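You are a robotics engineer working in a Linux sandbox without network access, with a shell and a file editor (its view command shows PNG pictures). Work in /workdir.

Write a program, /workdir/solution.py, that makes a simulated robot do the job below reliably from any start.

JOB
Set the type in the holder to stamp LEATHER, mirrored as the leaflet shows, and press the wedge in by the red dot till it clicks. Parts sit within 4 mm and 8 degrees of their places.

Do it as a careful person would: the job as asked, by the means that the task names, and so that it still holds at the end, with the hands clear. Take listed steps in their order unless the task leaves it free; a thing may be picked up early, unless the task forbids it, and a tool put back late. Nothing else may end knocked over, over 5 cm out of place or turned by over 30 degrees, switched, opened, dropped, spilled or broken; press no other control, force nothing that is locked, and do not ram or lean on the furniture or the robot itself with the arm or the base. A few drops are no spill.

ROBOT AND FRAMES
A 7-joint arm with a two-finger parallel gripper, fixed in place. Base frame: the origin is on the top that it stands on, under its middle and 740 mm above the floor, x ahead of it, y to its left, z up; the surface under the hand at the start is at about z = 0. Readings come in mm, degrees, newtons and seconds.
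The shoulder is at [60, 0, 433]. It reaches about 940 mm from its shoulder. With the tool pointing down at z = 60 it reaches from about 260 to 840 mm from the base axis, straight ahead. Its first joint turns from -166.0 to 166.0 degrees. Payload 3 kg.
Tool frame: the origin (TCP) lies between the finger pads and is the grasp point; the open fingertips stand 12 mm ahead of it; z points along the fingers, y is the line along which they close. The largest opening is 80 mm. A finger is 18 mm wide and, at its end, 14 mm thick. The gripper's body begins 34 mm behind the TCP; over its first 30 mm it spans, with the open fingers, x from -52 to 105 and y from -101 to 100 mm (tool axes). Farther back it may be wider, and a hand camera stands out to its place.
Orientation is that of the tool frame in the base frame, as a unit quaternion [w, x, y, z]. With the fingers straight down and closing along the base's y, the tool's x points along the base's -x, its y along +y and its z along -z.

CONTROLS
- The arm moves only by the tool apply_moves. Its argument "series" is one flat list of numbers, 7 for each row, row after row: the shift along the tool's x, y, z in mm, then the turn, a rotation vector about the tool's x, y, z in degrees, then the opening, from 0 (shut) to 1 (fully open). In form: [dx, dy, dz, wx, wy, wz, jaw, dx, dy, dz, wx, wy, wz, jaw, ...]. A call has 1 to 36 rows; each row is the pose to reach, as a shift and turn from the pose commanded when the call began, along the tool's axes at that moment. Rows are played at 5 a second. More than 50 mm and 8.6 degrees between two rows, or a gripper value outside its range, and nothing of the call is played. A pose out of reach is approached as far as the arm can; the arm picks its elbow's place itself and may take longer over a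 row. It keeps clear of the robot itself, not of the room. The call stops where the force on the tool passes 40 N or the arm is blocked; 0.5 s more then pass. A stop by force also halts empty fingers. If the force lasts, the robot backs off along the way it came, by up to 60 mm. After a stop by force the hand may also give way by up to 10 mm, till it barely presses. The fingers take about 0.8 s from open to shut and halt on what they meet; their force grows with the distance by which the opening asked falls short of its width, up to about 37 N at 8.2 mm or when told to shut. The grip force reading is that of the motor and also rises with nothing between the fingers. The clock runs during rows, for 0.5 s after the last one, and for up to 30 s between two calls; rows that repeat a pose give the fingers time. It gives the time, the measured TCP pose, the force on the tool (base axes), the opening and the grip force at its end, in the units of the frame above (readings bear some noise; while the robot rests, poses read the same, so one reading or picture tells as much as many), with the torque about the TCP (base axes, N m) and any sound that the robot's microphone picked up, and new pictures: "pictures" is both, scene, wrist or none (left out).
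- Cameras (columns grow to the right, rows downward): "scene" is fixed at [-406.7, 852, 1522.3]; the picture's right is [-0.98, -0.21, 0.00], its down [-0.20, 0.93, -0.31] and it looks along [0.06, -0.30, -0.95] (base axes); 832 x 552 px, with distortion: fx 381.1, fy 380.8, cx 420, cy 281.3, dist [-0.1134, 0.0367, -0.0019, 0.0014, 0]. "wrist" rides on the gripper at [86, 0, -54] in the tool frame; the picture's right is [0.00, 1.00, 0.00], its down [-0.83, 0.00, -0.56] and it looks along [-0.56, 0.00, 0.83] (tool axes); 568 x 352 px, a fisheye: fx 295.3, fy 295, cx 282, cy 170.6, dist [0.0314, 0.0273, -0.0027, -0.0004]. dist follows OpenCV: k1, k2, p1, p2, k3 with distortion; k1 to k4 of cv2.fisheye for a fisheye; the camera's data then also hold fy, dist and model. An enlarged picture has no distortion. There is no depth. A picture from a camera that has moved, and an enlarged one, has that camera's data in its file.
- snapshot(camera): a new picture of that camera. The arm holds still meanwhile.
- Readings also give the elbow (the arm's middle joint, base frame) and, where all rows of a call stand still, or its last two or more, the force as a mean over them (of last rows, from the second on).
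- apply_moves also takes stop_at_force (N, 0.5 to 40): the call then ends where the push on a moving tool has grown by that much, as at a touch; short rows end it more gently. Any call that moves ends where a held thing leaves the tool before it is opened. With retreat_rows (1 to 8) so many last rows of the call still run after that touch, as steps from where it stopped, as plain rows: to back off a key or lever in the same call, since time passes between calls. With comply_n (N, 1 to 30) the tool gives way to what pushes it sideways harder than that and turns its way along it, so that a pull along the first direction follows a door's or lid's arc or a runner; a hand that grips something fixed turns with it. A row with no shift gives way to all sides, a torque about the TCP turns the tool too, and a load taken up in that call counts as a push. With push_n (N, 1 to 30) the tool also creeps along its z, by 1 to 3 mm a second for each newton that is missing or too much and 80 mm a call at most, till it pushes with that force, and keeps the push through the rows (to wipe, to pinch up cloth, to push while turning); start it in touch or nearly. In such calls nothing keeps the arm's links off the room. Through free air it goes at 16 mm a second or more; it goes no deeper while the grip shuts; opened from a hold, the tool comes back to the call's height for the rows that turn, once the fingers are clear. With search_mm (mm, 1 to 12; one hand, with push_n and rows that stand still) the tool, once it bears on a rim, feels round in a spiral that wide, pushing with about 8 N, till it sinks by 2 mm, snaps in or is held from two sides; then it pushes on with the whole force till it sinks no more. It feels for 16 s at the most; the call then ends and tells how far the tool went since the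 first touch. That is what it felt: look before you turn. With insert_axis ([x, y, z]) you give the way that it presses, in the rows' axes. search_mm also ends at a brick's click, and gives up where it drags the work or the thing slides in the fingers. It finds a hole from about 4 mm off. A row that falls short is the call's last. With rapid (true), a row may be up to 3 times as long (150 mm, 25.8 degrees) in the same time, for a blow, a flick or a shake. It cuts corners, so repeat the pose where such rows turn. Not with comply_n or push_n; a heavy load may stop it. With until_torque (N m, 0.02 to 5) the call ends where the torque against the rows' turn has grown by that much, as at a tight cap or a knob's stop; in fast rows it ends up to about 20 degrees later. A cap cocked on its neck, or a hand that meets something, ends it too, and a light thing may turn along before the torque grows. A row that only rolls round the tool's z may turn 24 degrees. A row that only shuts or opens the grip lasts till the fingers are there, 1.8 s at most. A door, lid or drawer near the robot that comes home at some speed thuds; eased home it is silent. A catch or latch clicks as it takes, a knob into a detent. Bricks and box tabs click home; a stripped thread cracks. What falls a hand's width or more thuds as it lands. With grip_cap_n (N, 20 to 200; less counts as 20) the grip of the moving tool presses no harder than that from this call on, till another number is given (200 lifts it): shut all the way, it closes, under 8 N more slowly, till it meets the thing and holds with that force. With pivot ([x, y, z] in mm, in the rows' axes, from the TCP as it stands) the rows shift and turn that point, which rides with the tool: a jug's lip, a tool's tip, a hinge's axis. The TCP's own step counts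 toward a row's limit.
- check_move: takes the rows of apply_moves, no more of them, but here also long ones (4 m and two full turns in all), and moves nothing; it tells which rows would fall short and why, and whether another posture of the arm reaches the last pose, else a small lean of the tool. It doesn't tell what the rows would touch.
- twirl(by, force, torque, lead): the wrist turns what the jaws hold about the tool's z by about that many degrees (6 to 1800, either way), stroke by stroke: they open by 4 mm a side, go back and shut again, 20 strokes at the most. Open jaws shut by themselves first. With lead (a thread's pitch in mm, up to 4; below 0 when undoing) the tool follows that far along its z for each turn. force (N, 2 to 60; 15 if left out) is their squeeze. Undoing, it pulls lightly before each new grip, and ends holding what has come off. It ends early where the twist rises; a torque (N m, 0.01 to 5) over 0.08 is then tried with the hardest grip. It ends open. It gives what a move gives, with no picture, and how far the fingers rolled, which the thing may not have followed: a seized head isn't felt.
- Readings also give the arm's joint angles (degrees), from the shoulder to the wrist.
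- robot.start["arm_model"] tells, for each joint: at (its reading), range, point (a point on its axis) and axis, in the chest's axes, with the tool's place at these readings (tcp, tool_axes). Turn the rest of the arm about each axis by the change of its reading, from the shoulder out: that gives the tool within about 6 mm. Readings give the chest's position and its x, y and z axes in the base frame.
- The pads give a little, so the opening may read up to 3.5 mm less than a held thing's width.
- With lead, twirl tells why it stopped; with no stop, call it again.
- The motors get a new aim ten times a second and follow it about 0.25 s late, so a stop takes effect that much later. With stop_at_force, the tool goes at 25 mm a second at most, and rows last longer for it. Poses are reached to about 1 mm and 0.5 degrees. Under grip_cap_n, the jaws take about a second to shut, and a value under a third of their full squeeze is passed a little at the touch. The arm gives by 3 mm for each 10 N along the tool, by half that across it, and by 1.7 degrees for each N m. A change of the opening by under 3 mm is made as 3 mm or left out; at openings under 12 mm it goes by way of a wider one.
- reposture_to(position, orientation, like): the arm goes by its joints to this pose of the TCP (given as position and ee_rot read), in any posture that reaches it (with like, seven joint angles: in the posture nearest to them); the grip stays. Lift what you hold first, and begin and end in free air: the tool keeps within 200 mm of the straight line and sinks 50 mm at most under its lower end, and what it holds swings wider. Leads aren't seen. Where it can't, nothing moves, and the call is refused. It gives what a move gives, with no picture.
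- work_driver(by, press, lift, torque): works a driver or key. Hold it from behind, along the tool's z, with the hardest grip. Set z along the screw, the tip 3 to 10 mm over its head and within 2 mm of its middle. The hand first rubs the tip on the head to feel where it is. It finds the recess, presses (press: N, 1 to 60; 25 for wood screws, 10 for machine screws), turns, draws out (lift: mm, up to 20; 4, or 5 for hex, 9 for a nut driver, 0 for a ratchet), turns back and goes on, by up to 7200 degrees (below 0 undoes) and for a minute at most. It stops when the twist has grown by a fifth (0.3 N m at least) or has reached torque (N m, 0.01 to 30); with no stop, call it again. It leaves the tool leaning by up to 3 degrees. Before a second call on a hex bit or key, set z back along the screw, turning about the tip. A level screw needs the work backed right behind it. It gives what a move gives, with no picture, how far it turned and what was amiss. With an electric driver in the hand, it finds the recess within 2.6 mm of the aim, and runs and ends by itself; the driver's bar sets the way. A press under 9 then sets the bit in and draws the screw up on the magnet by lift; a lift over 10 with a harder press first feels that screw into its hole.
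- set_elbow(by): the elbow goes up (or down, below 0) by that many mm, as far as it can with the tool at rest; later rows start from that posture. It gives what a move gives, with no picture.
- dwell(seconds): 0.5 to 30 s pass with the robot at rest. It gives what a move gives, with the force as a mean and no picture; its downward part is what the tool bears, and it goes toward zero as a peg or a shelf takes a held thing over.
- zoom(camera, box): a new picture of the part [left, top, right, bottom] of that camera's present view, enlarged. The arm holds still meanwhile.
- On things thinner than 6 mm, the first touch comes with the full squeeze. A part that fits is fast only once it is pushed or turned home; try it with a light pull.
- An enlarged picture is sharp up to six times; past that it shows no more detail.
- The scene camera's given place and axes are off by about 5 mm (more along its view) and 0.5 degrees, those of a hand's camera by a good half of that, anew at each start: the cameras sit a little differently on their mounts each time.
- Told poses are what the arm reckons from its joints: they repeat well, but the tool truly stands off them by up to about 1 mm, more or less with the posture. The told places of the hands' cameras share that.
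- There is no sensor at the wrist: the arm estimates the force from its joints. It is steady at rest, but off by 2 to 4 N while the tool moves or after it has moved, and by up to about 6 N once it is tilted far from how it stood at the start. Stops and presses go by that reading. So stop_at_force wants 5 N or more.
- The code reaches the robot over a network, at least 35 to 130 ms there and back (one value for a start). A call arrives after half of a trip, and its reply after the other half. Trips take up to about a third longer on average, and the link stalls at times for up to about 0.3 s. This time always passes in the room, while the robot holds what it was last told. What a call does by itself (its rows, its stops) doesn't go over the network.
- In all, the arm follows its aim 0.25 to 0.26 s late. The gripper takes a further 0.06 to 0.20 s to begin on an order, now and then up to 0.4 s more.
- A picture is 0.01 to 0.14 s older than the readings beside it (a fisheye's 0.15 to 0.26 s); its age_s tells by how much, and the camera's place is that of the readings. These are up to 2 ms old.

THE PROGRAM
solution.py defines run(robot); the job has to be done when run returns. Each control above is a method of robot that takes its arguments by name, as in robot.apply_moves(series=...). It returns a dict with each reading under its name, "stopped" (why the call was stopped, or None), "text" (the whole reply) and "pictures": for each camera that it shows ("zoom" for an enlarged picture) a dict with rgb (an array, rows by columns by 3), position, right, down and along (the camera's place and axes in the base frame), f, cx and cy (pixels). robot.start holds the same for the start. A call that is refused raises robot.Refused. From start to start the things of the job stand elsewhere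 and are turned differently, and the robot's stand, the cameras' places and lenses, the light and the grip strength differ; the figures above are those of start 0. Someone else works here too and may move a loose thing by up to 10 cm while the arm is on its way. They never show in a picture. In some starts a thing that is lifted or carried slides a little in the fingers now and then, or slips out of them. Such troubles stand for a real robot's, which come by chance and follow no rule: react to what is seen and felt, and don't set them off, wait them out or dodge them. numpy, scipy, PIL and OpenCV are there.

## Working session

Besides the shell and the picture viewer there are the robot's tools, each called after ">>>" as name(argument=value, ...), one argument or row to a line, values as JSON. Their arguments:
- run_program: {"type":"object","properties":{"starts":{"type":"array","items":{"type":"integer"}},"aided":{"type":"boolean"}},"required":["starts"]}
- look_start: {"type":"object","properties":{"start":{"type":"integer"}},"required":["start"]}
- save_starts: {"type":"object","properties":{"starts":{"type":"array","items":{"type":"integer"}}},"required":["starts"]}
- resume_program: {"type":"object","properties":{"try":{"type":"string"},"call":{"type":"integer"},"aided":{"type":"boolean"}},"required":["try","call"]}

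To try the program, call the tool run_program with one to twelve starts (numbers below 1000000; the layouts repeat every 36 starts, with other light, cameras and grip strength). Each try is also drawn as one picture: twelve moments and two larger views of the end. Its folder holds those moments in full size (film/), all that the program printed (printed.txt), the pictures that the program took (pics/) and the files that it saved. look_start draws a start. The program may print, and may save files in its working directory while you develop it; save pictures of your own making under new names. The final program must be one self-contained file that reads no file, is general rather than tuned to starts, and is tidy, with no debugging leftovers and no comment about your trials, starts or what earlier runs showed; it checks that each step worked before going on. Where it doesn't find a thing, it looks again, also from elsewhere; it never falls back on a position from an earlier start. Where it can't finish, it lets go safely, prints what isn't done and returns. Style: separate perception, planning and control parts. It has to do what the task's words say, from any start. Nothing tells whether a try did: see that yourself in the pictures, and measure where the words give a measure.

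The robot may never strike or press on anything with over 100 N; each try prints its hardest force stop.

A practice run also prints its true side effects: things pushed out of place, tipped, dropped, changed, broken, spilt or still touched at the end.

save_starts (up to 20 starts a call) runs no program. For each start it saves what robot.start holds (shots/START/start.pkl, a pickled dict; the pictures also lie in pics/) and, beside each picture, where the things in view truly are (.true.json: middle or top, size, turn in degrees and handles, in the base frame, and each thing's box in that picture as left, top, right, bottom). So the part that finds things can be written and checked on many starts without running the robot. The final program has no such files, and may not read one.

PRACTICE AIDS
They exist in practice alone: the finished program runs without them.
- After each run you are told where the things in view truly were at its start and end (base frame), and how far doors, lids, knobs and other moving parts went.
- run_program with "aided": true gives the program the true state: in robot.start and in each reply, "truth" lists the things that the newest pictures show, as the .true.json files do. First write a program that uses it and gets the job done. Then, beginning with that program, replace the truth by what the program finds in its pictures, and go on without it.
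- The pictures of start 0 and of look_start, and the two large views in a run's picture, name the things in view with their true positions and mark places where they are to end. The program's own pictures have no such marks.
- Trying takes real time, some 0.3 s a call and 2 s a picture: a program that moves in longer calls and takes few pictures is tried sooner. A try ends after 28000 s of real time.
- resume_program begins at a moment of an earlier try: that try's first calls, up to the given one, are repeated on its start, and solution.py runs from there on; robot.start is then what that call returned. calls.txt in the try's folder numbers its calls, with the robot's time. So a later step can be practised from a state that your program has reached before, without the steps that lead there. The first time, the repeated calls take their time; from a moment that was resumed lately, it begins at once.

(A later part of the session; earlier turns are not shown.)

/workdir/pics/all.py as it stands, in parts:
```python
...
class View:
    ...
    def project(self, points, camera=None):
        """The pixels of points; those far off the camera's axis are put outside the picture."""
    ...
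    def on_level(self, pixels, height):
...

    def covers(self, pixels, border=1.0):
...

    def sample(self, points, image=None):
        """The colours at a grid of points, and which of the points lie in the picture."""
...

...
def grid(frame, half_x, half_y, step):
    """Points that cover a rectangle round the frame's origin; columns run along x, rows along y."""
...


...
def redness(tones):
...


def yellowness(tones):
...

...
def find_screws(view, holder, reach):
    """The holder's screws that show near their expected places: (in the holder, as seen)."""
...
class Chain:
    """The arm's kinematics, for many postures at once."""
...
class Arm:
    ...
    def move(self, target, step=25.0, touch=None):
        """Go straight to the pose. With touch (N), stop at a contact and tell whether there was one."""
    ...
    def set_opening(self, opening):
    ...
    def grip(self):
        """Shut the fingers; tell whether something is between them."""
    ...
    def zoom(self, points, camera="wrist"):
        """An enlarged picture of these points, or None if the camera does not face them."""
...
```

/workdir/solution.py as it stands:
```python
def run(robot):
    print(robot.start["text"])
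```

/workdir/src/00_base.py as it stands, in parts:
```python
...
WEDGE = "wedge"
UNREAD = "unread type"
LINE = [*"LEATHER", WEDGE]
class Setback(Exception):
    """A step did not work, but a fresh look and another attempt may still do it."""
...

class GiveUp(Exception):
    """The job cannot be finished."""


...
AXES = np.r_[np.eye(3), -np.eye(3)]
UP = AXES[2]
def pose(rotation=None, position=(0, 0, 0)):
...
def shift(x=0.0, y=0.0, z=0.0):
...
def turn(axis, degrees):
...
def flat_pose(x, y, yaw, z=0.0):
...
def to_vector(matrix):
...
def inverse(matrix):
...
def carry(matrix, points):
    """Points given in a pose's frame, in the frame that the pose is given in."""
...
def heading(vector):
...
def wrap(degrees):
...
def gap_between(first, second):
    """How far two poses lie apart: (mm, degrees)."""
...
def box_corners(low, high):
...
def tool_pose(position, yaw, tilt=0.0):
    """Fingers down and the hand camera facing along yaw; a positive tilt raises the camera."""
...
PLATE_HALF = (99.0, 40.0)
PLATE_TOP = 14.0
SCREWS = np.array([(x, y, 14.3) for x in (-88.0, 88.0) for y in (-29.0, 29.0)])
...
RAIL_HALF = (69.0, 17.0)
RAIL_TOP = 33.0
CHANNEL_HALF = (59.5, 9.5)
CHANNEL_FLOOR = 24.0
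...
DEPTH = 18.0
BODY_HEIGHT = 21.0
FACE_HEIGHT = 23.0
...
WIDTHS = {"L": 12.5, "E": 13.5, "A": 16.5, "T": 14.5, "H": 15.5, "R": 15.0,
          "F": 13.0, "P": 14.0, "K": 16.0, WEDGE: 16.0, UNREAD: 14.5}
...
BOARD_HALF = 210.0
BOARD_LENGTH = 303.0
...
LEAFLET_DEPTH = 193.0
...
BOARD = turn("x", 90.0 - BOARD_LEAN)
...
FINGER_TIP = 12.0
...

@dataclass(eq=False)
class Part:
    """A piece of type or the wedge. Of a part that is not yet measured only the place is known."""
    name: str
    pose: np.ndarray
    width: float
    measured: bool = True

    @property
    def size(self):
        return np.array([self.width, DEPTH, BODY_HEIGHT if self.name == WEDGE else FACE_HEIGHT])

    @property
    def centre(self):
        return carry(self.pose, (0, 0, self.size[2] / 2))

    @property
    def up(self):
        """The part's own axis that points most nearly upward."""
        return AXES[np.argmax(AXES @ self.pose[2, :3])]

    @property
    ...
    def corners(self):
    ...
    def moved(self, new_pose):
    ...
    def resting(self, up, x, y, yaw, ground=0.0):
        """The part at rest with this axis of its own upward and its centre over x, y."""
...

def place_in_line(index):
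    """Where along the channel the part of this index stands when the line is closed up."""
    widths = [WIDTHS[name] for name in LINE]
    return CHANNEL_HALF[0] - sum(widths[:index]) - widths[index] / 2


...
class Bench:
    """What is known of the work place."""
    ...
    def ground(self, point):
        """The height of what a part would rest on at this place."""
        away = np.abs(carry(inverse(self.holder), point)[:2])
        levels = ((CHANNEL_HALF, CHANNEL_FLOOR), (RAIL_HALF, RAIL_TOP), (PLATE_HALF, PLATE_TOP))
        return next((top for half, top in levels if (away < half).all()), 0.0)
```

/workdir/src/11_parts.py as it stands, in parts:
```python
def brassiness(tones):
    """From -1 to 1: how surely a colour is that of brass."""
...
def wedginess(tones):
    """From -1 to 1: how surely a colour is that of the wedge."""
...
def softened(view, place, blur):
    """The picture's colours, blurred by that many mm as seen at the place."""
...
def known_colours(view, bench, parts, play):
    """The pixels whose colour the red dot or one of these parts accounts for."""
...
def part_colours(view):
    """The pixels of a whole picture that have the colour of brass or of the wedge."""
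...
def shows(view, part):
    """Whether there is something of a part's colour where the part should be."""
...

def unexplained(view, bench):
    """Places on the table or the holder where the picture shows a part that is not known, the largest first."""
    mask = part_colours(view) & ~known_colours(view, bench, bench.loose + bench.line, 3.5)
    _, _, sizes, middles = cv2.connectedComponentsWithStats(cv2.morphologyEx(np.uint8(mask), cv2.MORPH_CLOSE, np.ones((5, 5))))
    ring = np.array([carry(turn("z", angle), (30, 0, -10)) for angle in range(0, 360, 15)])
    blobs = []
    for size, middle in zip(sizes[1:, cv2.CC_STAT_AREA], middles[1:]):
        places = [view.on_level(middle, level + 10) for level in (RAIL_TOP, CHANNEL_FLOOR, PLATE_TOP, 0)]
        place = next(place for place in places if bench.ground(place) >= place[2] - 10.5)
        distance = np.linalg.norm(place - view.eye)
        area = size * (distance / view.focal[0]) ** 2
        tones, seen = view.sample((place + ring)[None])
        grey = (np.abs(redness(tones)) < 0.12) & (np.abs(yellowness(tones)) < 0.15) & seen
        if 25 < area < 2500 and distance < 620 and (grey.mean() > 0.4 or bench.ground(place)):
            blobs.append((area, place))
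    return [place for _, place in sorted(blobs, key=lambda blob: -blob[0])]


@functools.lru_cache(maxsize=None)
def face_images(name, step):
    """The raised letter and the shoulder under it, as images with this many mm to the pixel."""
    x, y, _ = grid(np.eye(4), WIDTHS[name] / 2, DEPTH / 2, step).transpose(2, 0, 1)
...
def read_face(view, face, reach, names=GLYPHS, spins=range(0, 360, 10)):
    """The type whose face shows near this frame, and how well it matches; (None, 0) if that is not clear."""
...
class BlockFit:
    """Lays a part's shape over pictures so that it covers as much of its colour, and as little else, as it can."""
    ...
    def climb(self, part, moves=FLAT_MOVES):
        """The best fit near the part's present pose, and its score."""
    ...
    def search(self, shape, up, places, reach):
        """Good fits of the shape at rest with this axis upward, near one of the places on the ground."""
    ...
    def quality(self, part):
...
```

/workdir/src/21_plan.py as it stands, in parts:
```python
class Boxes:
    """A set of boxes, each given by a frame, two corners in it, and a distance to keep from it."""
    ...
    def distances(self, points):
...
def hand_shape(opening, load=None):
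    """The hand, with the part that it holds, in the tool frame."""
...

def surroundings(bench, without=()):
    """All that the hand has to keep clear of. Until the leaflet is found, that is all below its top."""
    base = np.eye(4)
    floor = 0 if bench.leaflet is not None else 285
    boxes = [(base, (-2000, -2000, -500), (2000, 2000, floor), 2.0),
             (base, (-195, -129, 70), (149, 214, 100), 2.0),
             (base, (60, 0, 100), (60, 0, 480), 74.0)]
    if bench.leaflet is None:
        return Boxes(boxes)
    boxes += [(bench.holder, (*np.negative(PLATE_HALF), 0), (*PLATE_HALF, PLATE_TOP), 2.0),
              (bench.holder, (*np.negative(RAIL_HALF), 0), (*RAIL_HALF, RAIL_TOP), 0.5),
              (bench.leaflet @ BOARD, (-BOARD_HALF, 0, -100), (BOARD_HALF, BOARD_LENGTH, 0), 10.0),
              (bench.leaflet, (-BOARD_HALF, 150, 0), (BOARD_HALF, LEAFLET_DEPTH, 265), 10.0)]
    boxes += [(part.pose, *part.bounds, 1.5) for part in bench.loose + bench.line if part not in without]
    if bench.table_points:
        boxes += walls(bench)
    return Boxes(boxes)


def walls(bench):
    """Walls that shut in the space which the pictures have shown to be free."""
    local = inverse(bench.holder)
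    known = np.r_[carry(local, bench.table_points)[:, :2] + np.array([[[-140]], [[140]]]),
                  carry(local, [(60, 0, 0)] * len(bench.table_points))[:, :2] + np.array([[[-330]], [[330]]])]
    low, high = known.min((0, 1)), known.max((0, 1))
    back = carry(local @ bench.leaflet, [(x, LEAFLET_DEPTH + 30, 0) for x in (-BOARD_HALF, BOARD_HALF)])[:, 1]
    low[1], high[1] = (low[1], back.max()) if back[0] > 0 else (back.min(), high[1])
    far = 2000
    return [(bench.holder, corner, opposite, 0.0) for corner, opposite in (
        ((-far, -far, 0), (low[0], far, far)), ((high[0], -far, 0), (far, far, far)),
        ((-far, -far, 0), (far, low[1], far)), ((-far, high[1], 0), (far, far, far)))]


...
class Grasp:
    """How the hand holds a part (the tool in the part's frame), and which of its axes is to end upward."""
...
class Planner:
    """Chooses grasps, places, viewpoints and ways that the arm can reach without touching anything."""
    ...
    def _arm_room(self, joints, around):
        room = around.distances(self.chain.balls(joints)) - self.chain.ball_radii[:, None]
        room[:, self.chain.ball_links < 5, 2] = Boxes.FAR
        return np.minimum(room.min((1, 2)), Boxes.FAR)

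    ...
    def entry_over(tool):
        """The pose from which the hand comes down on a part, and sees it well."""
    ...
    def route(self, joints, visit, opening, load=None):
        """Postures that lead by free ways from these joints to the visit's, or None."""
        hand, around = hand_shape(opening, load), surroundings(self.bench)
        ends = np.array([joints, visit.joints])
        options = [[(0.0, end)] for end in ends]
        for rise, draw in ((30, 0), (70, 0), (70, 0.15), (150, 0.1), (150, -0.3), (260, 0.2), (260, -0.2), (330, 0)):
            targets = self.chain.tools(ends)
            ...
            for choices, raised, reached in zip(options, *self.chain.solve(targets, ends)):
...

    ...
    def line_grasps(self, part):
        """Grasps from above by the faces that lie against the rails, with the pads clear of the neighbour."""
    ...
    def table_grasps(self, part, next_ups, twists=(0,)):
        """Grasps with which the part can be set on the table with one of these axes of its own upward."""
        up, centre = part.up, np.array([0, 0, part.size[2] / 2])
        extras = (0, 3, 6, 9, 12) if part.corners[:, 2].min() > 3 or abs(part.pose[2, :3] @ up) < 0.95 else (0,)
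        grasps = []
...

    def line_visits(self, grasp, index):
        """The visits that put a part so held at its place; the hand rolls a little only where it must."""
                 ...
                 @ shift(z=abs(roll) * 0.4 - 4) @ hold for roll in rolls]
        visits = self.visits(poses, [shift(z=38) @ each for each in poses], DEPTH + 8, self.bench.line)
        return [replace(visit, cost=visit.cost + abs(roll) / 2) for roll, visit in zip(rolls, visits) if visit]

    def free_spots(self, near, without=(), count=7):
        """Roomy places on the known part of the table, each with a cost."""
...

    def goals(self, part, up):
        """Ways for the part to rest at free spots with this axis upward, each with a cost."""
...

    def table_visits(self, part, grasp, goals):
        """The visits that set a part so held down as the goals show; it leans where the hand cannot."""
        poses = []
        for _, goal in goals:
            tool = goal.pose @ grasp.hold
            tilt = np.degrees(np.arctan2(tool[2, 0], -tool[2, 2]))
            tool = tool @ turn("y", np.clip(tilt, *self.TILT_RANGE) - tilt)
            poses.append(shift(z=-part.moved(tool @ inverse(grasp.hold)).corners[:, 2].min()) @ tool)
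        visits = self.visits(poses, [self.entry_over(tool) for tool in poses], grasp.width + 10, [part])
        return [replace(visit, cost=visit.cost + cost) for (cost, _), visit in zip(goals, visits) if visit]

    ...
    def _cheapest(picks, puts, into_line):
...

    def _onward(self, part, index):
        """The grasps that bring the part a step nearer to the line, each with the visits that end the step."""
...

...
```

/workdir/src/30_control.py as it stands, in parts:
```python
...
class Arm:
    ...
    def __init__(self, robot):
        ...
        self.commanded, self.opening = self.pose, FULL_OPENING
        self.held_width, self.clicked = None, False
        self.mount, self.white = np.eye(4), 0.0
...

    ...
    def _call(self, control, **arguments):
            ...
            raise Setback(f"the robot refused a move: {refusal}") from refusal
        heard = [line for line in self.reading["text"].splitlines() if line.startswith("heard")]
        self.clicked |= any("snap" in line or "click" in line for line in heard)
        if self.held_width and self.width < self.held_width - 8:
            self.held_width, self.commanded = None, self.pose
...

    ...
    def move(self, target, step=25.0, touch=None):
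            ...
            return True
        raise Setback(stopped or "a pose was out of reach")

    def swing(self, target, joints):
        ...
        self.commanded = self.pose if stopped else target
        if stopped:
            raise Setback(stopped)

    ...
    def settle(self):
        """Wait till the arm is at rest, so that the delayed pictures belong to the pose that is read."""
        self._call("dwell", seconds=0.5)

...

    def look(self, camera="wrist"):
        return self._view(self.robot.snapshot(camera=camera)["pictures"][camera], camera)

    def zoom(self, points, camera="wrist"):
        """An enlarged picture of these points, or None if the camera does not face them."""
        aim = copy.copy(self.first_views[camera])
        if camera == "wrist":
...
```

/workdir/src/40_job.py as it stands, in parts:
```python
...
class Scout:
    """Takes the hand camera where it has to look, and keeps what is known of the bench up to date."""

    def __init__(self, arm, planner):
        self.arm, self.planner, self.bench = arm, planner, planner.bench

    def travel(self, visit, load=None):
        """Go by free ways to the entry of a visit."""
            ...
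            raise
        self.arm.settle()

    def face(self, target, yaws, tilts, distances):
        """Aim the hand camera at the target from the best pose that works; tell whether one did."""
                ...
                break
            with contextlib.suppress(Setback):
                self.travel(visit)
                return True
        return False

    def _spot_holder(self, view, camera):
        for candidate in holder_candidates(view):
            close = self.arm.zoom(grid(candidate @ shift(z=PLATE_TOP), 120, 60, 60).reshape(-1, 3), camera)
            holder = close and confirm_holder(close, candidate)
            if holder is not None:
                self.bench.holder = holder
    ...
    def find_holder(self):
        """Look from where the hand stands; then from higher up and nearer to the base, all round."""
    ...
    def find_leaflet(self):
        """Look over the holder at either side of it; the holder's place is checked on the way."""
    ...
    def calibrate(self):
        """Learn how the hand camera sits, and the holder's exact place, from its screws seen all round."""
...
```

```bash
cd /workdir && cat >> src/11_parts.py <<'E'


def same_way(first, second):
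    """Whether two poses of a block are nearly the same, but for a half turn about its length."""
    agreement = np.diag(first.pose[:3, :3].T @ second.pose[:3, :3])
    return abs(agreement[0]) > 0.96 and agreement[2] > 0.96 and np.linalg.norm(first.centre - second.centre) < 5


def standing_type(views, grounds):
    """The type that stands on one of these places; with several pictures, two have to agree on it."""
    readings = []
    for ground in grounds:
        parts = [reading for reading in (read_face(view, shift(*ground + FACE_HEIGHT * UP), 12) for view in views)
                 if reading[0]]
        for part, score in parts:
            agreeing = sum(other.name == part.name and same_way(other, part) for other, _ in parts)
            readings += [(agreeing + score, part)] * (agreeing >= min(2, len(views)))
    return max(readings, key=lambda reading: reading[0], default=(0, None))[1]


def oriented_type(fit, block):
    """The type that fills a fitted block, if a picture shows its face or at least its bare foot."""
    flip = shift(z=FACE_HEIGHT) @ turn("x", 180)
    ends = list(itertools.product(fit.views, (block.pose, block.pose @ flip)))
    for view, end in ends:
        part, _ = read_face(view, end @ shift(z=FACE_HEIGHT), 4, spins=(0, 90, 180, 270))
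        if part:
            part = part.moved(end @ turn("z", 90 * round(heading(end[:3, :3].T @ part.pose[:3, 0]) / 90)))
            return fit.climb(part.moved(shift(z=block.bottom - part.bottom) @ part.pose))[1]
    for view, end in ends:
        eye = carry(inverse(end), view.eye)
        tones, seen = view.sample(grid(end, block.width / 2 - 2, DEPTH / 2 - 2, 0.5), softened(view, block.centre, 0.25))
        if -eye[2] > 0.45 * np.linalg.norm(eye) and ((brassiness(tones) > 0) & seen).mean() > 0.93:
            return block.moved(end)
    return None


def identify(views, rough, bench):
    """The part that enlarged pictures show where a roughly known one is, or None if they leave a doubt."""
    place, red = rough.centre, rough.name == WEDGE
    others = [part for part in bench.loose + bench.line if part is not rough]
    sight = (place - views[0].eye) / (place - views[0].eye)[2]
    levels = {bench.ground(point) for point in grid(shift(*place), 12, 12, 6).reshape(-1, 3)}
    grounds = [place + sight * (level + 10 - place[2]) - 10 * UP for level in levels]
    part = None if red else standing_type(views, grounds)
    if part and all(np.linalg.norm(part.centre - other.centre) > 9 for other in others):
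        return part
    if len(views) < 2 and not rough.measured:
        return None
    fit = BlockFit(views, place, red, bench, others)
    shapes = [Part(WEDGE, np.eye(4), WIDTHS[WEDGE])] if red else [Part(UNREAD, np.eye(4), width) for width in (13, 16)]
    fits = [each for shape in shapes for up in AXES[[0, 1, 2, 5][:3 + red]] for each in fit.search(shape, up, grounds, 6)]
    fits.sort(key=lambda each: -each[0])
    if rough.measured:
        score, part = fit.climb(rough)
        return part if same_way(part, rough) and fit.quality(part) > 0.7 and score > fits[0][0] - 25 else None
    if len(views) > 2:
        leaning = [fit.climb(block, fit.ALL_MOVES) for _, block in fits[:4]]
        fits = sorted(fits + [each for each in leaning if each[0] > fits[0][0] + 30], key=lambda each: -each[0])
    score, block = fits[0]
    if fit.quality(block) < 0.7:
        return None
    if not red:
        return oriented_type(fit, block)
    rival = next(other_score for other_score, other in fits if not same_way(other, block))
    return block if score - rival > 22 - 6 * (len(views) - 2) else None


def read_line(view, bench, count):
    """The first parts of the line as the picture shows them, up to one that is missing or wrong."""
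    line = []
    for index, name in enumerate(LINE[:count]):
        expected = Part(name, bench.holder @ shift(place_in_line(index), 0, CHANNEL_FLOOR), WIDTHS[name])
        part = part_in_line(view, expected, bench)
        if part is None:
            break
        line.append(part)
    return line


def part_in_line(view, expected, bench):
    """The part as it is seen, if it stands the right way round near its place in the line; else None."""
    if expected.name == WEDGE:
        fit = BlockFit([view], expected.centre, True, bench, [])
        _, part = fit.climb(expected)
        return part if same_way(part, expected) and fit.quality(part) > 0.55 else None
    part, _ = read_face(view, expected.pose @ shift(z=FACE_HEIGHT), 5, spins=(0,))
    return part if part and part.name == expected.name and same_way(part, expected) else None


def held_part(view, expected, bench):
    """The upright part in the fingers as it is seen, or None."""
    if expected.name == WEDGE:
        fit = BlockFit([view], expected.centre, True, bench, [])
        _, part = fit.climb(expected)
        return part if fit.quality(part) > 0.6 else None
    return read_face(view, expected.pose @ shift(z=FACE_HEIGHT), 8, [expected.name], (0,))[0]


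E
python3 - <<'E'
p='/workdir/src/00_base.py'; s=open(p).read()
s=s.replace('''    @property
    def outline(self):''','''    @property
    def bottom(self):
        return self.corners[:, 2].min()

    @property
    def outline(self):''')
s=s.replace('''class GiveUp(Exception):''','''class Bumped(Setback):
    """The arm has met something on its way."""


class GiveUp(Exception):''')
s=s.replace('''def place_in_line(index):''','''def unmeasured(name, centre):
    """A part of which only the colour and the rough place are known."""
    name = WEDGE if name == WEDGE else UNREAD
    part = Part(name, np.eye(4), WIDTHS[name], measured=False)
    return replace(part, pose=shift(*centre - part.centre))


def place_in_line(index):''')
s=s.replace('''        return next((top for half, top in levels if (away < half).all()), 0.0)
''','''        return next((top for half, top in levels if (away < half).all()), 0.0)

    def swap(self, old, new):
        """Replace what is known of a loose part; either may be None."""
        self.loose = [part for part in self.loose if part is not old] + [new] * (new is not None)
        return new
''')
open(p,'w').write(s)

p='/workdir/src/21_plan.py'; s=open(p).read()
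a=s.index('def surroundings'); b=s.index('def walls')
s=s[:a]+'''def tall_things(bench):
    """The boxes of the robot's own stand and, once it is found, of the leaflet."""
    boxes = [(np.eye(4), (60, 0, 100), (60, 0, 480), 74.0), (np.eye(4), (-195, -129, 70), (149, 214, 100), 2.0)]
    if bench.leaflet is not None:
        boxes += [(bench.leaflet @ BOARD, (-BOARD_HALF, 0, -100), (BOARD_HALF, BOARD_LENGTH, 0), 10.0),
                  (bench.leaflet, (-BOARD_HALF, 150, 0), (BOARD_HALF, LEAFLET_DEPTH, 265), 10.0)]
    return boxes


def surroundings(bench, without=(), floor=0.0):
    """All that the hand has to keep clear of. Until the leaflet is found, that is all below its top."""
    floor = floor if bench.leaflet is not None else 285
    boxes = [(np.eye(4), (-2000, -2000, -500), (2000, 2000, floor), 2.0), *tall_things(bench)]
    if bench.leaflet is None:
        return Boxes(boxes)
    boxes += [(bench.holder, (*np.negative(PLATE_HALF), 0), (*PLATE_HALF, PLATE_TOP), 2.0),
              (bench.holder, (*np.negative(RAIL_HALF), 0), (*RAIL_HALF, RAIL_TOP), 0.5)]
    boxes += [(part.pose, *part.bounds, 1.5) for part in bench.loose + bench.line if part not in without]
    if bench.table_points:
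        boxes += walls(bench)
    return Boxes(boxes)


def in_sight(view, point, bench, tool, opening):
    """Whether the hand camera has a free and steep enough sight of a place."""
    way = point - view.eye
    distance = np.linalg.norm(way)
    if not view.covers(view.project(point), 18 * view.focal[0] / distance) or -way[2] < 0.53 * distance:
        return False
    ray = view.eye + np.arange(40, distance, 4)[:, None] * way / distance
    return (Boxes(tall_things(bench)).distances(ray).min() > -7
            and hand_shape(opening).distances(carry(inverse(tool), ray)).min() > 1500 / distance)


'''+s[b:]
s=s.replace("room[:, self.chain.ball_links < 5, 2] = Boxes.FAR","room[:, self.chain.ball_links < 5, 1] = Boxes.FAR")
s=s.replace("hand, around = hand_shape(opening, load), surroundings(self.bench)","hand, around = hand_shape(opening, load), surroundings(self.bench, floor=FACE_HEIGHT)")
s=s.replace("part.corners[:, 2].min() > 3","part.bottom > 3").replace(".corners[:, 2].min()) @ tool",".bottom) @ tool")
a=s.index('    def _onward')
s=s[:a]+'''    def _onward(self, part, goal):
        """The grasps that bring the part a step nearer to its goal, each with the visits that end the step."""
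        if part.upright and isinstance(goal, int):
            return {grasp: self.line_visits(grasp, goal) for grasp in self.line_grasps(part)}
        if part.upright:
            places = [(np.hypot(x, y) / 10 + abs(yaw) / 10, part.moved(goal.pose @ flat_pose(x, y, yaw)))
                      for x, y, yaw in itertools.product((0, -15, 15), (0, -15, 15), (0, -12, 12))]
            return {grasp: self.table_visits(part, grasp, places) for grasp in self.table_grasps(part, [UP])}
        next_ups = [UP] if part.up[2] >= 0 else AXES[AXES[:, 2] == 0]
        places = {tuple(up): self.rests(part, up) for up in next_ups}
        return {grasp: self.table_visits(part, grasp, places[tuple(grasp.next_up)])
                for grasp in self.table_grasps(part, next_ups)}

    def aside(self, part, places=None):
        """The cheapest carry of the part to a free spot, or to one of these places, with the same side upward."""
        places = self.rests(part, part.up) if places is None else places
        picks = self.picks([part], self.table_grasps(part, [part.up], (0, 13, -13, 25, -25)), part)[0][:10]
        return self._cheapest(picks, {grasp: self.table_visits(part, grasp, places) for grasp, _, _ in picks}, False)

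    def transfer(self, part, goal):
        """The next carry of a part towards its goal: a place in the line, or a part to stand in for."""
        puts = {grasp: visits for grasp, visits in self._onward(part, goal).items() if visits}
        direct = self._cheapest(self.picks([part], puts, part)[0], puts, part.upright and isinstance(goal, int))
        least = min((grasp.cost + visit.cost for grasp in puts for visit in puts[grasp]), default=0)
        if direct and direct.cost < least + self.EXTRA_CARRY:
            return direct
        places = self.rests(part, part.up)
        onward = [self._cheapest(picks, puts, False) for picks in self.picks([each for _, each in places], puts, part)]
        detour = self.aside(part, [(cost + self.EXTRA_CARRY + step.cost, place)
                                   for (cost, place), step in zip(places, onward) if step])
        return min(filter(None, (direct, detour)), key=lambda transfer: transfer.cost, default=None)


'''
s=s.replace("def goals(self, part, up)","def rests(self, part, up)")
s=s.replace('''    def table_visits(self, part, grasp, goals):
        """The visits that set a part so held down as the goals show; it leans where the hand cannot."""
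        poses = []
        for _, goal in goals:
            tool = goal.pose @ grasp.hold''','''    def table_visits(self, part, grasp, places):
        """The visits that set a part so held down as the places show it; it leans where the hand cannot."""
        poses = []
        for _, place in places:
            tool = place.pose @ grasp.hold''').replace("in zip(goals, visits) if visit]","in zip(places, visits) if visit]")
open(p,'w').write(s)

p='/workdir/src/30_control.py'; s=open(p).read()
s=s.replace("self.held_width, self.clicked = None, False","self.held_width, self.clicked, self.at_rest = None, False, True")
s=s.replace('''        heard = [''','''        self.at_rest = control == "dwell"
        heard = [''')
s=s.replace('''        if self.held_width and self.width < self.held_width - 8:''','''        if self.held_width and (self.width < self.held_width - 8 or "left the tool" in self.reading["text"]):''')
s=s.replace('''        raise Setback(stopped or "a pose was out of reach")''','''        raise Bumped(stopped) if stopped else Setback("a pose was out of reach")''')
s=s.replace('''        if stopped:
            raise Setback(stopped)''','''        if stopped:
            raise Bumped(stopped)''')
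s=s.replace('''        self._call("dwell", seconds=0.5)''','''        if not self.at_rest:
            self._call("dwell", seconds=0.5)''')
s=s.replace('''    def look(self, camera="wrist"):
''','''    def look(self, camera="wrist"):
        self.settle()
''').replace('''        aim = copy.copy''','''        self.settle()
        aim = copy.copy''')
open(p,'w').write(s)
E
grep -n "heard" -r runs/*/printed.txt | head -5; grep -rhn "left the tool" runs/*/printed.txt | head -3;  grep -rh "row's line" runs/*/printed.txt | head -3
```

```text
runs/011_start1/printed.txt:68:press [-53.5  -0.   57.4] [0.4, -1.3, -0.7] [-0.06, -0.17, -0.02] 0.0 0.1 ['heard: snap', 'stops so far: 1, the hardest at 40 N', 'stopped in row 21: the force on the tool passed its limit at 40 N (the readings are from after the stop); the commanded pose is now the measured one']
13:  hop [-37.  -2.   2.  -6.  12.   8. 120.] 3.0 0.0 the held thing left the tool; the commanded pose is now the measured one ['stopped: the held thing left the tool; the commanded pose is now the measured one']
24:  hop [  0. -16.   1.  32.  -1. -16. -10.] 0.6 0.0 the held thing left the tool; the commanded pose is now the measured one ['stopped: the held thing left the tool; the commanded pose is now the measured one']
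17:  hop [-38.  -4.   3.  -5.  14.   9. 159.] 3.0 0.0 the held thing left the tool; the commanded pose is now the measured one ['stopped: the held thing left the tool; the commanded pose is now the measured one']
stopped in row 32: the force on the tool changed by as much as was asked; the commanded pose now lies on the row's line, as far along as the tool got
0 ([400.4, -330.2, 12.7], [0.9, -0.8, -0.5], 28.1, 0.1, "stopped in row 32: the force on the tool changed by as much as was asked; the commanded pose now lies on the row's line, as far along as the tool got") [-0.18, -0.04, 0.02] [-42.6, 45.0, -0.6, 131.6, 5.0, 3.4, -3.1]
stopped in row 30: the force on the tool changed by as much as was asked; the commanded pose now lies on the row's line, as far along as the tool got
```

```bash
cd /workdir && python3 - <<'E'
p='/workdir/src/11_parts.py'; s=open(p).read()
a=s.index('def unexplained'); b=s.index('@functools.lru_cache')
s=s[:a]+'''def unexplained(view, bench):
    """Parts on the table or the holder that the picture shows and that are not yet known, the largest first."""
    mask = part_colours(view) & ~known_colours(view, bench, bench.loose + bench.line, 3.5)
    mask = cv2.morphologyEx(np.uint8(mask), cv2.MORPH_CLOSE, np.ones((5, 5)))
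    count, labels, sizes, middles = cv2.connectedComponentsWithStats(mask)
    ring = np.array([[carry(turn("z", angle), (30, 0, -10)) for angle in range(0, 360, 15)]])
    blobs = []
    for label in range(1, count):
        places = [view.on_level(middles[label], level + 10) for level in (RAIL_TOP, CHANNEL_FLOOR, PLATE_TOP, 0)]
        place = next((place for place in places if bench.ground(place) > place[2] - 11), places[-1])
        distance = np.linalg.norm(place - view.eye)
        area = sizes[label, cv2.CC_STAT_AREA] * (distance / view.focal[0]) ** 2
        tones, seen = view.sample(place + ring)
        grey = (np.abs(redness(tones)) < 0.12) & (np.abs(yellowness(tones)) < 0.15) & seen
        if 25 < area < 2500 and distance < 620 and (grey.mean() > 0.4 or bench.ground(place)):
            red = wedginess(view.tones[labels == label]).mean() > 0
            blobs.append((area, unmeasured(WEDGE if red else UNREAD, place)))
    return [part for _, part in sorted(blobs, key=lambda blob: -blob[0])]


'''+s[b:]
s=s.replace('''def read_line(view, bench, count):
    """The first parts of the line as the picture shows them, up to one that is missing or wrong."""
    line = []
    for index, name in enumerate(LINE[:count]):
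        expected = Part(name, bench.holder @ shift(place_in_line(index), 0, CHANNEL_FLOOR), WIDTHS[name])
        part = part_in_line(view, expected, bench)
        if part is None:
            break
        line.append(part)
    return line


def part_in_line(view, expected, bench):
    """The part as it is seen, if it stands the right way round near its place in the line; else None."""
    if expected.name == WEDGE:
        fit = BlockFit([view], expected.centre, True, bench, [])
        _, part = fit.climb(expected)
        return part if same_way(part, expected) and fit.quality(part) > 0.55 else None
    part, _ = read_face(view, expected.pose @ shift(z=FACE_HEIGHT), 5, spins=(0,))
    return part if part and part.name == expected.name and same_way(part, expected) else None


def held_part(view, expected, bench):
    """The upright part in the fingers as it is seen, or None."""
    if expected.name == WEDGE:
        fit = BlockFit([view], expected.centre, True, bench, [])
        _, part = fit.climb(expected)
        return part if fit.quality(part) > 0.6 else None
    return read_face(view, expected.pose @ shift(z=FACE_HEIGHT), 8, [expected.name], (0,))[0]
''','''def upright_part(view, expected, bench):
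    """A part in the line or in the fingers as it is seen, or None if it is not there the right way round."""
    if expected.name == WEDGE:
        fit = BlockFit([view], expected.centre, True, bench, [])
        _, part = fit.climb(expected)
        return part if fit.quality(part) > 0.5 else None
    part, _ = read_face(view, expected.pose @ shift(z=FACE_HEIGHT), 6, spins=(0,))
    return part if part and part.name == expected.name else None


def holder_in(view, holder):
    """The holder's place as this picture's screws show it, which takes out the small errors of the arm."""
    misses = [seen - carry(holder, screw) for screw, seen in find_screws(view, holder, 5)]
    return shift(*np.median(misses, axis=0)) @ holder if misses else holder
''')
open(p,'w').write(s)

p='/workdir/src/00_base.py'; s=open(p).read()
a=s.index('def place_in_line'); b=s.index('@dataclass\nclass Bench')
s=s[:a]+'''def place_in_line(index):
    """Where along the channel the part of this index stands when the line is closed up."""
    widths = [WIDTHS[name] for name in LINE]
    return CHANNEL_HALF[0] - sum(widths[:index]) - widths[index] / 2


def set_part(holder, index):
    """The part of this index as it is to stand in the holder."""
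    return Part(LINE[index], holder @ shift(place_in_line(index), 0, CHANNEL_FLOOR), WIDTHS[LINE[index]])


def apart(first, second):
    return np.linalg.norm(first.centre - second.centre)


'''+s[b:]
open(p,'w').write(s)
p='/workdir/src/11_parts.py'; s=open(p).read()
s=s.replace("np.linalg.norm(first.centre - second.centre) < 5","apart(first, second) < 5").replace("np.linalg.norm(part.centre - other.centre) > 9","apart(part, other) > 9")
open(p,'w').write(s)

p='/workdir/src/21_plan.py'; s=open(p).read()
s=s.replace('''    def free_spots(self''','''    def press_visit(self):
        """The visit that sets the shut fingertips on the wedge, clear of the last letter."""
        holds = [tool_pose((-4.0, 0, BODY_HEIGHT + FINGER_TIP), yaw) for yaw in (0, 180)]
        visits = [visit for hold in holds for visit in self.line_visits(Grasp(hold, 0.0, 0.0, UP), len(LINE) - 1)]
        return min(visits, key=lambda visit: visit.cost, default=None)

    def free_spots(self''')
s=s.replace("for each in poses], DEPTH + 8, self.bench.line)","for each in poses], grasp.width + 8, self.bench.line)")
open(p,'w').write(s)

p='/workdir/src/40_job.py'; s=open(p).read()
s=s.replace("""            raise
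        self.arm.settle()
""","""            raise
""")
s=s.replace('''        self.arm, self.planner, self.bench = arm, planner, planner.bench
''','''        self.arm, self.planner, self.bench = arm, planner, planner.bench
        self.puzzles, self.searches = [], 0
''')
s=s.replace('''    """Takes the hand camera where it has to look, and keeps what is known of the bench up to date."""
''','''    """Takes the hand camera where it has to look, and keeps what is known of the bench up to date."""

    STATIONS = ((-290, -30), (0, -30), (290, -30))
    FAR_STATIONS = ((-220, 130), (220, 130), (0, 90), (-220, -190), (220, -190), (0, -170), (-430, 0), (430, 0))
''')
s=s.replace('''            with contextlib.suppress(Setback):
                self.travel(visit)
                return True
        return False
''','''            try:
                self.travel(visit)
                return True
            except Bumped:
                raise
            except Setback:
                continue
        return False
''')
s=s.rstrip('\n')+'''

    def close_view(self, part):
        return self.arm.zoom(part.centre + box_corners((-18, -18, -12), (18, 18, 12)))

    def scan(self):
        """Forget the loose parts that are gone from what the hand camera now sees, and read the new ones."""
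        arm, bench, view = self.arm, self.bench, self.arm.look()

        def seen(part):
            return in_sight(view, part.centre, bench, arm.pose, arm.width)

        bench.loose = earlier = [part for part in bench.loose
                                 if not seen(part) or (shows(view, part) and (part.measured or part.name == WEDGE))]
        for _ in range(30):
            rough = next(filter(seen, unexplained(view, bench)), None)
            if rough is None:
                break
            shifted = next((part for part in bench.loose if part in earlier and apart(part, rough) < 20), None)
            if shifted:
                bench.swap(shifted, None)
                continue
            close = rough.name != WEDGE and self.close_view(rough)
            part = bench.swap(None, close and identify([close], rough, bench) or rough)
            if part.measured:
                bench.table_points.append(part.centre)

    def look_over(self, place, side=0):
        """Scan the table round a place from high up."""
        facing = heading(place - self.planner.chain.shoulder) + side
        if self.face((*place[:2], 0), facing + np.array([0, 40, -40, 90, -90, 180]), (15, 30, 0), (380, 300)):
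            self.scan()

    def survey(self):
        """Find the loose parts on both sides of the holder and before it."""
        bench = self.bench
        stations = carry(bench.holder, [(x, y, 0) for x, y in self.STATIONS])
        bench.table_points = [*stations, *carry(bench.holder, SCREWS),
                              *carry(bench.leaflet, [(-BOARD_HALF, 0, 0), (BOARD_HALF, 0, 0)])]
        for station in stations:
            self.look_over(station)

    def search(self, name):
        """Look at one more part of the table for a missing part; in the second round, from another side."""
        stations = self.STATIONS + self.FAR_STATIONS
        side, number = divmod(self.searches, len(stations))
        if side > 1:
            raise GiveUp(f"the {name} was not found")
        self.searches += 1
        self.look_over(carry(self.bench.holder, (*stations[number], 0)), 90 + 180 * side)

    def puzzling(self, part):
        """Whether looking at this part from all sides has been in vain twice."""
        return sum(apart(part, puzzle) < 15 for puzzle in self.puzzles) >= 2

    def examine(self, rough):
        """Look at a roughly known part from one side after another, till it is clear what it is and how it lies."""
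        bench, views = self.bench, []
        first = heading(rough.centre - self.planner.chain.shoulder) + 50 * len(self.puzzles)
        for yaw in first + np.array([0, 100, -110, 180, 50, -55]):
            if not self.face(rough.centre, (yaw, yaw + 25, yaw - 25), (0, -15, 15, 30), (160, 220)):
                continue
            if not views:
                self.scan()
                nearest = min(bench.loose, key=lambda part: apart(part, rough), default=None)
                if nearest is None or apart(nearest, rough) > 25:
                    return
                rough = bench.swap(nearest, unmeasured(nearest.name, nearest.centre))
            views += filter(None, [self.close_view(rough)])
            part = len(views) > 1 and identify(views, rough, bench)
            if part:
                bench.table_points.append(bench.swap(rough, part).centre)
                return
        self.puzzles.append(rough)

    def check(self, part):
        """The part as it is now seen from close by; if it is not as it was known, it has to be examined anew."""
        bench = self.bench
        self.scan()
        known = min(bench.loose, key=lambda other: apart(other, part), default=None)
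        if known is None or apart(known, part) > 12:
            raise Setback(f"the {part.name} is no longer where it was")
        known, view = bench.swap(known, part), self.close_view(part)
        seen = view and identify([view], known, bench)
        if not seen or seen.name != part.name or not same_way(seen, part):
            bench.swap(known, unmeasured(part.name, part.centre))
            raise Setback(f"the {part.name} does not lie as it did")
        if seen.pose[:3, 0] @ part.pose[:3, 0] < 0 and part.name == "H":
            seen = seen.moved(seen.pose @ turn("z", 180))
        return bench.swap(known, seen)

    def holder_from_here(self):
        """The holder's pose as the arm, in its present posture, has to take it."""
        holder = self.bench.holder
        for screws in sorted((SCREWS[:2], SCREWS[2:]), key=lambda pair: -abs(carry(inverse(self.arm.pose) @ holder, pair[0])[0])):
            view = self.arm.zoom(carry(holder, screws * (1, 1.45, 1)))
            seen = holder_in(view, holder) if view else holder
            if seen is not holder:
                return seen
        return holder

    def read_line(self):
        """Read the line from above, up to the first part that is missing or wrong; a short line from two sides."""
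        bench, best, along = self.bench, [], heading(self.bench.holder[:3, 0])
        middle = carry(bench.holder, (0, 0, RAIL_TOP))
        for yaws in ((along + 90, along - 90, along + 45), (along + 180, along, along + 135)):
            if not self.face(middle, yaws, (25, 15, 0), (230, 300)):
                continue
            view = self.arm.zoom(carry(bench.holder, SCREWS * (1.1, 1.5, 1)))
            holder, line = holder_in(view, bench.holder), []
            for index in range(len(LINE)):
                expected = set_part(holder, index)
                part = upright_part(view, expected, bench)
                if not part or apart(part, expected) > 3.5 or gap_between(part.pose, expected.pose)[1] > 6:
                    break
                line.append(part.moved(bench.holder @ inverse(holder) @ part.pose))
            best = max(line, best, key=len)
            if len(best) >= len(bench.line):
                break
        return best

    def review_holder(self):
        """Learn afresh what stands in the line and what else lies on the holder."""
        bench = self.bench
        bench.line = self.read_line()
        bench.loose = [part for part in bench.loose if all(apart(part, other) > 9 for other in bench.line)]
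        self.scan()


class Handler:
    """Picks parts up, sets them down or into the line, and presses the wedge home."""

    def __init__(self, scout):
        self.scout, self.arm, self.planner, self.bench = scout, scout.arm, scout.planner, scout.bench

    def carry(self, part, transfer):
        """Do one transfer. If it fails with the part in the hand, the part goes back where it came from."""
        part, pick = self._pick(part, transfer)
        load = part.moved(inverse(transfer.grasp.hold))
        try:
            self.scout.travel(transfer.put, load)
            (self._insert if transfer.into_line else self._set_down)(load, transfer.put)
        except Setback:
            if self.arm.held_width:
                self.rise()
                self.scout.travel(pick, load)
                self._set_down(load, pick)
            raise

    def _pick(self, part, transfer):
        arm, planner, grasp = self.arm, self.planner, transfer.grasp
        arm.set_opening(transfer.opening)
        self.scout.travel(transfer.pick)
        part = self.scout.check(part)
        tool = part.pose @ grasp.hold
        pick, = planner.visits(tool, planner.entry_over(tool), transfer.opening, [part])
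        if pick is None:
            raise Setback(f"the way to the {part.name} is no longer free")
        arm.move(pick.entry)
        met = arm.move(pick.pose, step=5, touch=10)
        if met or not arm.grip() or not -4 < arm.width - grasp.width < 2.5:
            self.bench.swap(part, unmeasured(part.name, part.centre))
            planner.failed.append(pick.pose)
            arm.set_opening(transfer.opening)
            arm.move(pick.entry)
            raise Setback(f"the {part.name} was not gripped as planned")
        self.bench.swap(part, None)
        arm.move(pick.entry, step=15)
        return part, replace(pick, joints=arm.joints)

    def _let_go(self, entry):
        self.arm.set_opening(self.arm.width + 10)
        self.arm.move(entry, step=12)

    def _set_down(self, load, put):
        arm = self.arm
        if not arm.move(shift(z=8) @ put.pose, step=5, touch=8):
            arm.move(shift(z=-5) @ put.pose, step=1.5, touch=5)
        part = load.moved(put.pose @ load.pose)
        if part.bottom < 3:
            part = part.resting(part.up, *part.centre[:2], heading(part.pose[:3, :3] @ np.roll(np.abs(part.up), 1)))
        self.bench.swap(None, unmeasured(UNREAD, part.centre) if part.name == UNREAD and part.upright else part)
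        self._let_go(put.entry)

    def _insert(self, load, put):
        """Lower the part into the channel short of its place, slide it up to the line, and check it."""
        arm, bench, index = self.arm, self.bench, len(self.bench.line)
        holder = self.scout.holder_from_here()
        expected = load.moved(arm.pose @ load.pose)
        held = upright_part(arm.zoom(expected.corners * 1.0), expected, bench)
        if held is None:
            raise Setback(f"the {load.name} has shifted in the fingers")
        local = inverse(holder) @ put.pose @ inverse(arm.pose) @ held.pose @ shift(z=4)
        planned = holder @ flat_pose(*local[:2, 3], wrap(2 * heading(local[:3, 0])) / 2)

        def tool_at(along, across, rise):
            return holder @ shift(place_in_line(index) + along, across, rise) @ inverse(planned) @ put.pose

        short = -1.0 if load.name == WEDGE else -5.0
        arm.move(tool_at(short, 0, 36))
        for across in (0, 0.8, -0.8, 1.6, -1.6, 2.4, -2.4):
            if arm.move(tool_at(short, across, 13), step=5, touch=10):
                raise Setback(f"the {load.name} met something over the channel")
            arm.move(tool_at(short, across, -2.5), step=1.5, touch=6)
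            rise = arm.pose[2, 3] - put.pose[2, 3]
            if rise < 5:
                break
            arm.move(tool_at(short, across, 13))
        else:
            raise Setback(f"the {load.name} did not go into the channel")
        if load.name != WEDGE:
            arm.move(tool_at(short, across, rise + 1))
            arm.move(tool_at(2.5, across, rise + 1), step=1, touch=6)
        self._let_go(shift(z=38) @ arm.commanded)
        expected = set_part(holder, index)
        view = self.scout.close_view(expected)
        part = view and upright_part(view, expected, bench)
        if part and apart(part, expected) < 3:
            bench.line.append(set_part(bench.holder, index))
        else:
            self.scout.review_holder()

    def press_wedge(self):
        """Press the wedge down with the shut fingertips till it clicks."""
        arm, visit = self.arm, self.planner.press_visit()
        if visit is None:
            raise GiveUp("the wedge cannot be reached for pressing")
        arm.set_opening(0.0)
        self.scout.travel(visit)
        tool = self.scout.holder_from_here() @ inverse(self.bench.holder) @ visit.pose
        for force in (24, 36):
            if not arm.clicked:
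                arm.move(shift(z=8) @ tool, step=5, touch=10)
                arm.move(shift(z=-12) @ tool, step=0.8, touch=force)
        arm.move(shift(z=38) @ tool)
        if not arm.clicked:
            raise Setback("the wedge did not click")

    def rise(self):
        """Lift a hand that is low, so that it is clear of what lies about."""
        if self.arm.pose[2, 3] < 80:
            with contextlib.suppress(Bumped):
                self.arm.move(shift(z=50) @ self.arm.commanded)


class Job:
    """Decides what is to be done next, and recovers from setbacks."""

    MOST_STEPS = 120
    MOST_BUMPS = 4

    def __init__(self, robot):
        self.arm, self.bench = Arm(robot), Bench()
        self.planner = Planner(Chain(robot.start), self.bench)
        self.scout = Scout(self.arm, self.planner)
        self.handler = Handler(self.scout)
        self.homes, self.bumps, self.line_checked = {}, 0, False

    def run(self):
        self.scout.find_holder()
        self.scout.find_leaflet()
        self.scout.calibrate()
        self.scout.survey()
        setback = None
        for _ in range(self.MOST_STEPS):
            try:
                if setback:
                    self._recover(setback)
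                setback = None
                if not self._step():
                    return
            except Setback as trouble:
                print(f"Trying again: {trouble}.")
                setback = trouble
        raise GiveUp("there were too many setbacks")

    def _step(self):
        """Do the next thing; tell whether there was one."""
        bench, index = self.bench, len(self.bench.line)
        strays = [part for part in bench.loose if bench.ground(part.centre) and not self.scout.puzzling(part)]
        wanted = LINE[index] if index < len(LINE) else None
        in_the_way = [part for part in strays if not (part.measured and part.name == wanted)] + strays[1:]
        if in_the_way and not self.arm.clicked:
            self._clear_away(in_the_way)
        elif wanted == WEDGE and not self.line_checked:
            self.scout.review_holder()
            self.line_checked = len(bench.line) >= index
        elif wanted:
            self._fetch(wanted, index)
        elif not self.arm.clicked:
            self.handler.press_wedge()
        else:
            home = next(filter(self._vacant, self.homes.values()), None)
            if home is None:
                return self._final_check()
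            self._fetch(home.name, home)
        return True

    def _final_check(self):
        if len(self.scout.read_line()) < len(LINE):
            raise GiveUp("the wedge has clicked, but the line does not read right")
        return False

    def _vacant(self, home):
        """Whether a spare letter that may have been disturbed is no longer about where it stood."""
        return not any(part.name == home.name and part.upright and apart(part, home) < 35
                       and gap_between(part.pose, home.pose)[1] < 22 for part in self.bench.loose)

    def _note_homes(self, parts):
        for part in parts:
            if part.upright and part.name not in (*LINE, UNREAD):
                self.homes.setdefault(part.name, part)

    def _fetch(self, name, goal):
        """Bring a part of this name a step nearer to the goal, or learn more of where it is."""
        alike = [part for part in self.bench.loose[::-1] if (part.name == WEDGE) == (name == WEDGE)]
        named = [part for part in alike if part.measured and part.name == name]
        vague = [part for part in alike if not part.measured and not self.scout.puzzling(part)]
        unread = [part for part in alike if part.measured and part.name == UNREAD]
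        if vague and not named:
            return self.scout.examine(vague[0])
        if not named + unread:
            return self.scout.search(name)
        self.scout.searches = 0
        choices = sorted(named or unread, key=lambda part: (not self.bench.ground(part.centre), not part.upright))
        for part in choices:
            transfer = self.planner.transfer(part, goal)
            if transfer:
                return self.handler.carry(part, transfer)
        neighbours = [part for part in self.bench.loose if 0 < apart(part, choices[0]) < 80]
        return self._clear_away(sorted(neighbours, key=lambda part: apart(part, choices[0])), name)

    def _clear_away(self, parts, name="channel"):
        """Take the first of these parts that can be reached to a free spot."""
        for part in parts:
            if not part.measured and not self.scout.puzzling(part):
                return self.scout.examine(part)
            transfer = part.measured and (not part.upright and self.planner.transfer(part, 0) or self.planner.aside(part))
            if transfer:
                self._note_homes([part])
                return self.handler.carry(part, transfer)
        if not self.planner.failed:
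            raise GiveUp(f"the {name} cannot be reached")
        return self.planner.failed.clear()

    def _recover(self, setback):
        """After a fall or a bump, look at all that it may have changed."""
        place = self.arm.pose[:3, 3]
        self.handler.rise()
        if not isinstance(setback, (Slipped, Bumped)):
            return
        self._note_homes(part for part in self.bench.loose if np.linalg.norm((part.centre - place)[:2]) < 200)
        if isinstance(setback, Bumped):
            self.bumps += 1
            if self.bumps > self.MOST_BUMPS:
                raise GiveUp("the arm keeps meeting things that it does not see")
            self.scout.find_leaflet()
        self.scout.look_over(place)
        if np.linalg.norm((place - self.bench.holder[:3, 3])[:2]) < 220 and not self.arm.clicked:
            self.scout.review_holder()

    def withdraw(self):
        """Set down what is still held, and leave the hand clear of the work."""
        with contextlib.suppress(Setback):
            if self.arm.held_width:
                while not self.arm.move(shift(z=-60) @ self.arm.commanded, step=4, touch=6):
                    pass
                self.arm.set_opening(self.arm.width + 10)
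        with contextlib.suppress(Setback):
            self.handler.rise()

    def left_undone(self):
        tasks = [f"set the {name}" for name in LINE[len(self.bench.line):]]
        tasks += ["press the wedge home"] * (not self.arm.clicked)
        return tasks + [f"put the spare {home.name} back" for home in filter(self._vacant, self.homes.values())]


def run(robot):
    job = Job(robot)
    try:
        job.run()
        print("Done: the line is set for LEATHER, mirrored, and the wedge has clicked.")
    except (GiveUp, Setback) as reason:
        print(f"Not finished: {reason}. Left to do: {', '.join(job.left_undone()) or 'check the line'}.")
    job.withdraw()
'''
open(p,'w').write(s)
E
cat > dev/tap.py <<'E'


import pickle,time,traceback,sys
np.set_printoptions(suppress=True,precision=1,linewidth=200)
class Tap:
    def __init__(s,robot):
        s._r=robot; s.start=robot.start; s.Refused=robot.Refused; s.log=[]; s.last=robot.start; s.n=0
    def __getattr__(s,n):
        def f(**k):
            s.n+=1
            r=getattr(s._r,n)(**k)
            if 'position' in r: s.last=r
            fr=[x.name for x in traceback.extract_stack()[:-1]]
            for c,p in (r.get('pictures') or {}).items():
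                tr=r.get('truth') or []; tr=tr if isinstance(tr,list) else tr['things']
                p=dict(p); 
                s.log.append(dict(tag='/'.join(x for x in fr[-5:] if x not in('zoom','look','close_view','run','_step','<module>')),n=s.n,cam=c,pic=p,pos=s.last['position'],rot=s.last['ee_rot'],j=s.last['joint angles'],w=s.last['gripper_width'],truth=tr))
            if n in('apply_moves','reposture_to') and (r['stopped'] or 'heard' in r['text'] or 'reach' in r['text'] or '_insert' in fr[-4:] or 'press_wedge' in fr[-4:]):
                H=JOB.bench.holder if JOB.bench.holder is not None else np.eye(4)
                print('     #%d t=%.0f'%(s.n,r['t']),fr[-3],carry(inverse(H),r['position']),'F',np.array(r['ft_force'])@H[:3,:3],'w',r['gripper_width'],(r['stopped'] or '')[:44],[l[:70] for l in r['text'].splitlines() if l.startswith('heard') or 'reach' in l])
            return r
        return f
def desc(p):
    if not isinstance(p,Part): return str(p)
    return '%s%s%s'%(p.name[:5],p.centre.round(1),(' up%s yaw%.0f'%(p.up.astype(int),heading(p.pose[:3,0 if p.upright else 2]))+(' lean%.0f'%np.degrees(np.arccos(min(1,p.pose[2,:3]@p.up))) if p.pose[2,:3]@p.up<.999 else '')) if p.measured else '?')
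def trace(cls,name,before=None,after=None):
    old=getattr(cls,name)
    def w(self,*a,**k):
        if before: print('#%d t=%.0f'%(TAP.n,TAP.last['t']),name,before(self,*a,**k))
        r=old(self,*a,**k)
        if after:
            m=after(self,r,*a)
            if m: print('   ',name,'->',m)
        return r
    setattr(cls,name,w)
_seen=set()
def news(self,r,*a):
    global _seen
    now=set(self.bench.loose); m=' '.join('+'+desc(p) for p in now-_seen)+' '+' '.join('-'+p.name[:5] for p in _seen-now); _seen=now
    return m.strip()
tl=lambda T:np.degrees(np.arctan2(T[2,0],-T[2,2]))
trace(Handler,'carry',lambda s,p,t:'%s %s tilt %.0f->%.0f cost %.1f to %s'%(desc(p),'LINE' if t.into_line else 'table',tl(t.pick.pose),tl(t.put.pose),t.cost,t.put.pose[:3,3]))
trace(Handler,'press_wedge',lambda s:'')
trace(Scout,'scan',None,news)
trace(Scout,'examine',lambda s,p:desc(p),news)
trace(Scout,'search',lambda s,n:n)
trace(Scout,'look_over',lambda s,p,side=0:p)
trace(Scout,'check',None,lambda s,r,p:(_seen.discard(p),_seen.add(r),_seen.discard(r),'%s moved %s'%(desc(r),r.centre-p.centre))[-1])
trace(Scout,'read_line',None,lambda s,r:' '.join('%s%s'%(p.name[0],(carry(inverse(s.bench.holder),p.centre)-(place_in_line(i),0,0))[:2]) for i,p in enumerate(r)) or 'empty')
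trace(Scout,'holder_from_here',None,lambda s,r:str((inverse(s.bench.holder)@r)[:2,3]))
trace(Scout,'calibrate',None,lambda s,r:'holder %s %.1f leaflet %s %.0f mount %s t=%.0f'%(s.bench.holder[:2,3],heading(s.bench.holder[:3,0]),carry(s.bench.leaflet,(0,96.5,0))[:2],heading(s.bench.leaflet[:3,0]),to_vector(s.arm.mount),TAP.last['t']))
_up=upright_part
def upright_part(view,expected,bench):
    r=_up(view,expected,bench)
    if sys._getframe(1).f_code.co_name=='_insert': print('    seen',expected.name,None if r is None else to_vector(inverse(expected.pose)@r.pose)[[0,1,5]])
    return r
_run=run; _Job=Job
def Job(robot):
    global JOB
    JOB=_Job(robot); return JOB
def run(robot):
    global TAP
    TAP=Tap(robot); t0=time.process_time(); _seen.clear()
    try: _run(TAP)
    finally:
        print('calls',TAP.n,'pics',len(TAP.log),'t',TAP.last['t'],'cpu %.0f'%(time.process_time()-t0))
        for e in TAP.log: e['pic']['rgb']=cv2.imencode('.png',e['pic']['rgb'])[1]
        pickle.dump(dict(log=TAP.log,mount=JOB.arm.mount,white=JOB.arm.white,holder=JOB.bench.holder,leaflet=JOB.bench.leaflet),open('log.pkl','wb'))
E
cat > dev/mk.sh <<'E'
#!/bin/sh
cd /workdir; cat src/*.py dev/tap.py $1 > solution.py; python3 -c "import ast;ast.parse(open('solution.py').read())"
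E
chmod +x dev/mk.sh; dev/mk.sh; python3 -m pyflakes solution.py 2>&1 | head; df -h /workdir | tail -1
```

```text
python3.13: No module named pyflakes
/dev/vda        252G  1.9G   80G   3% /
```

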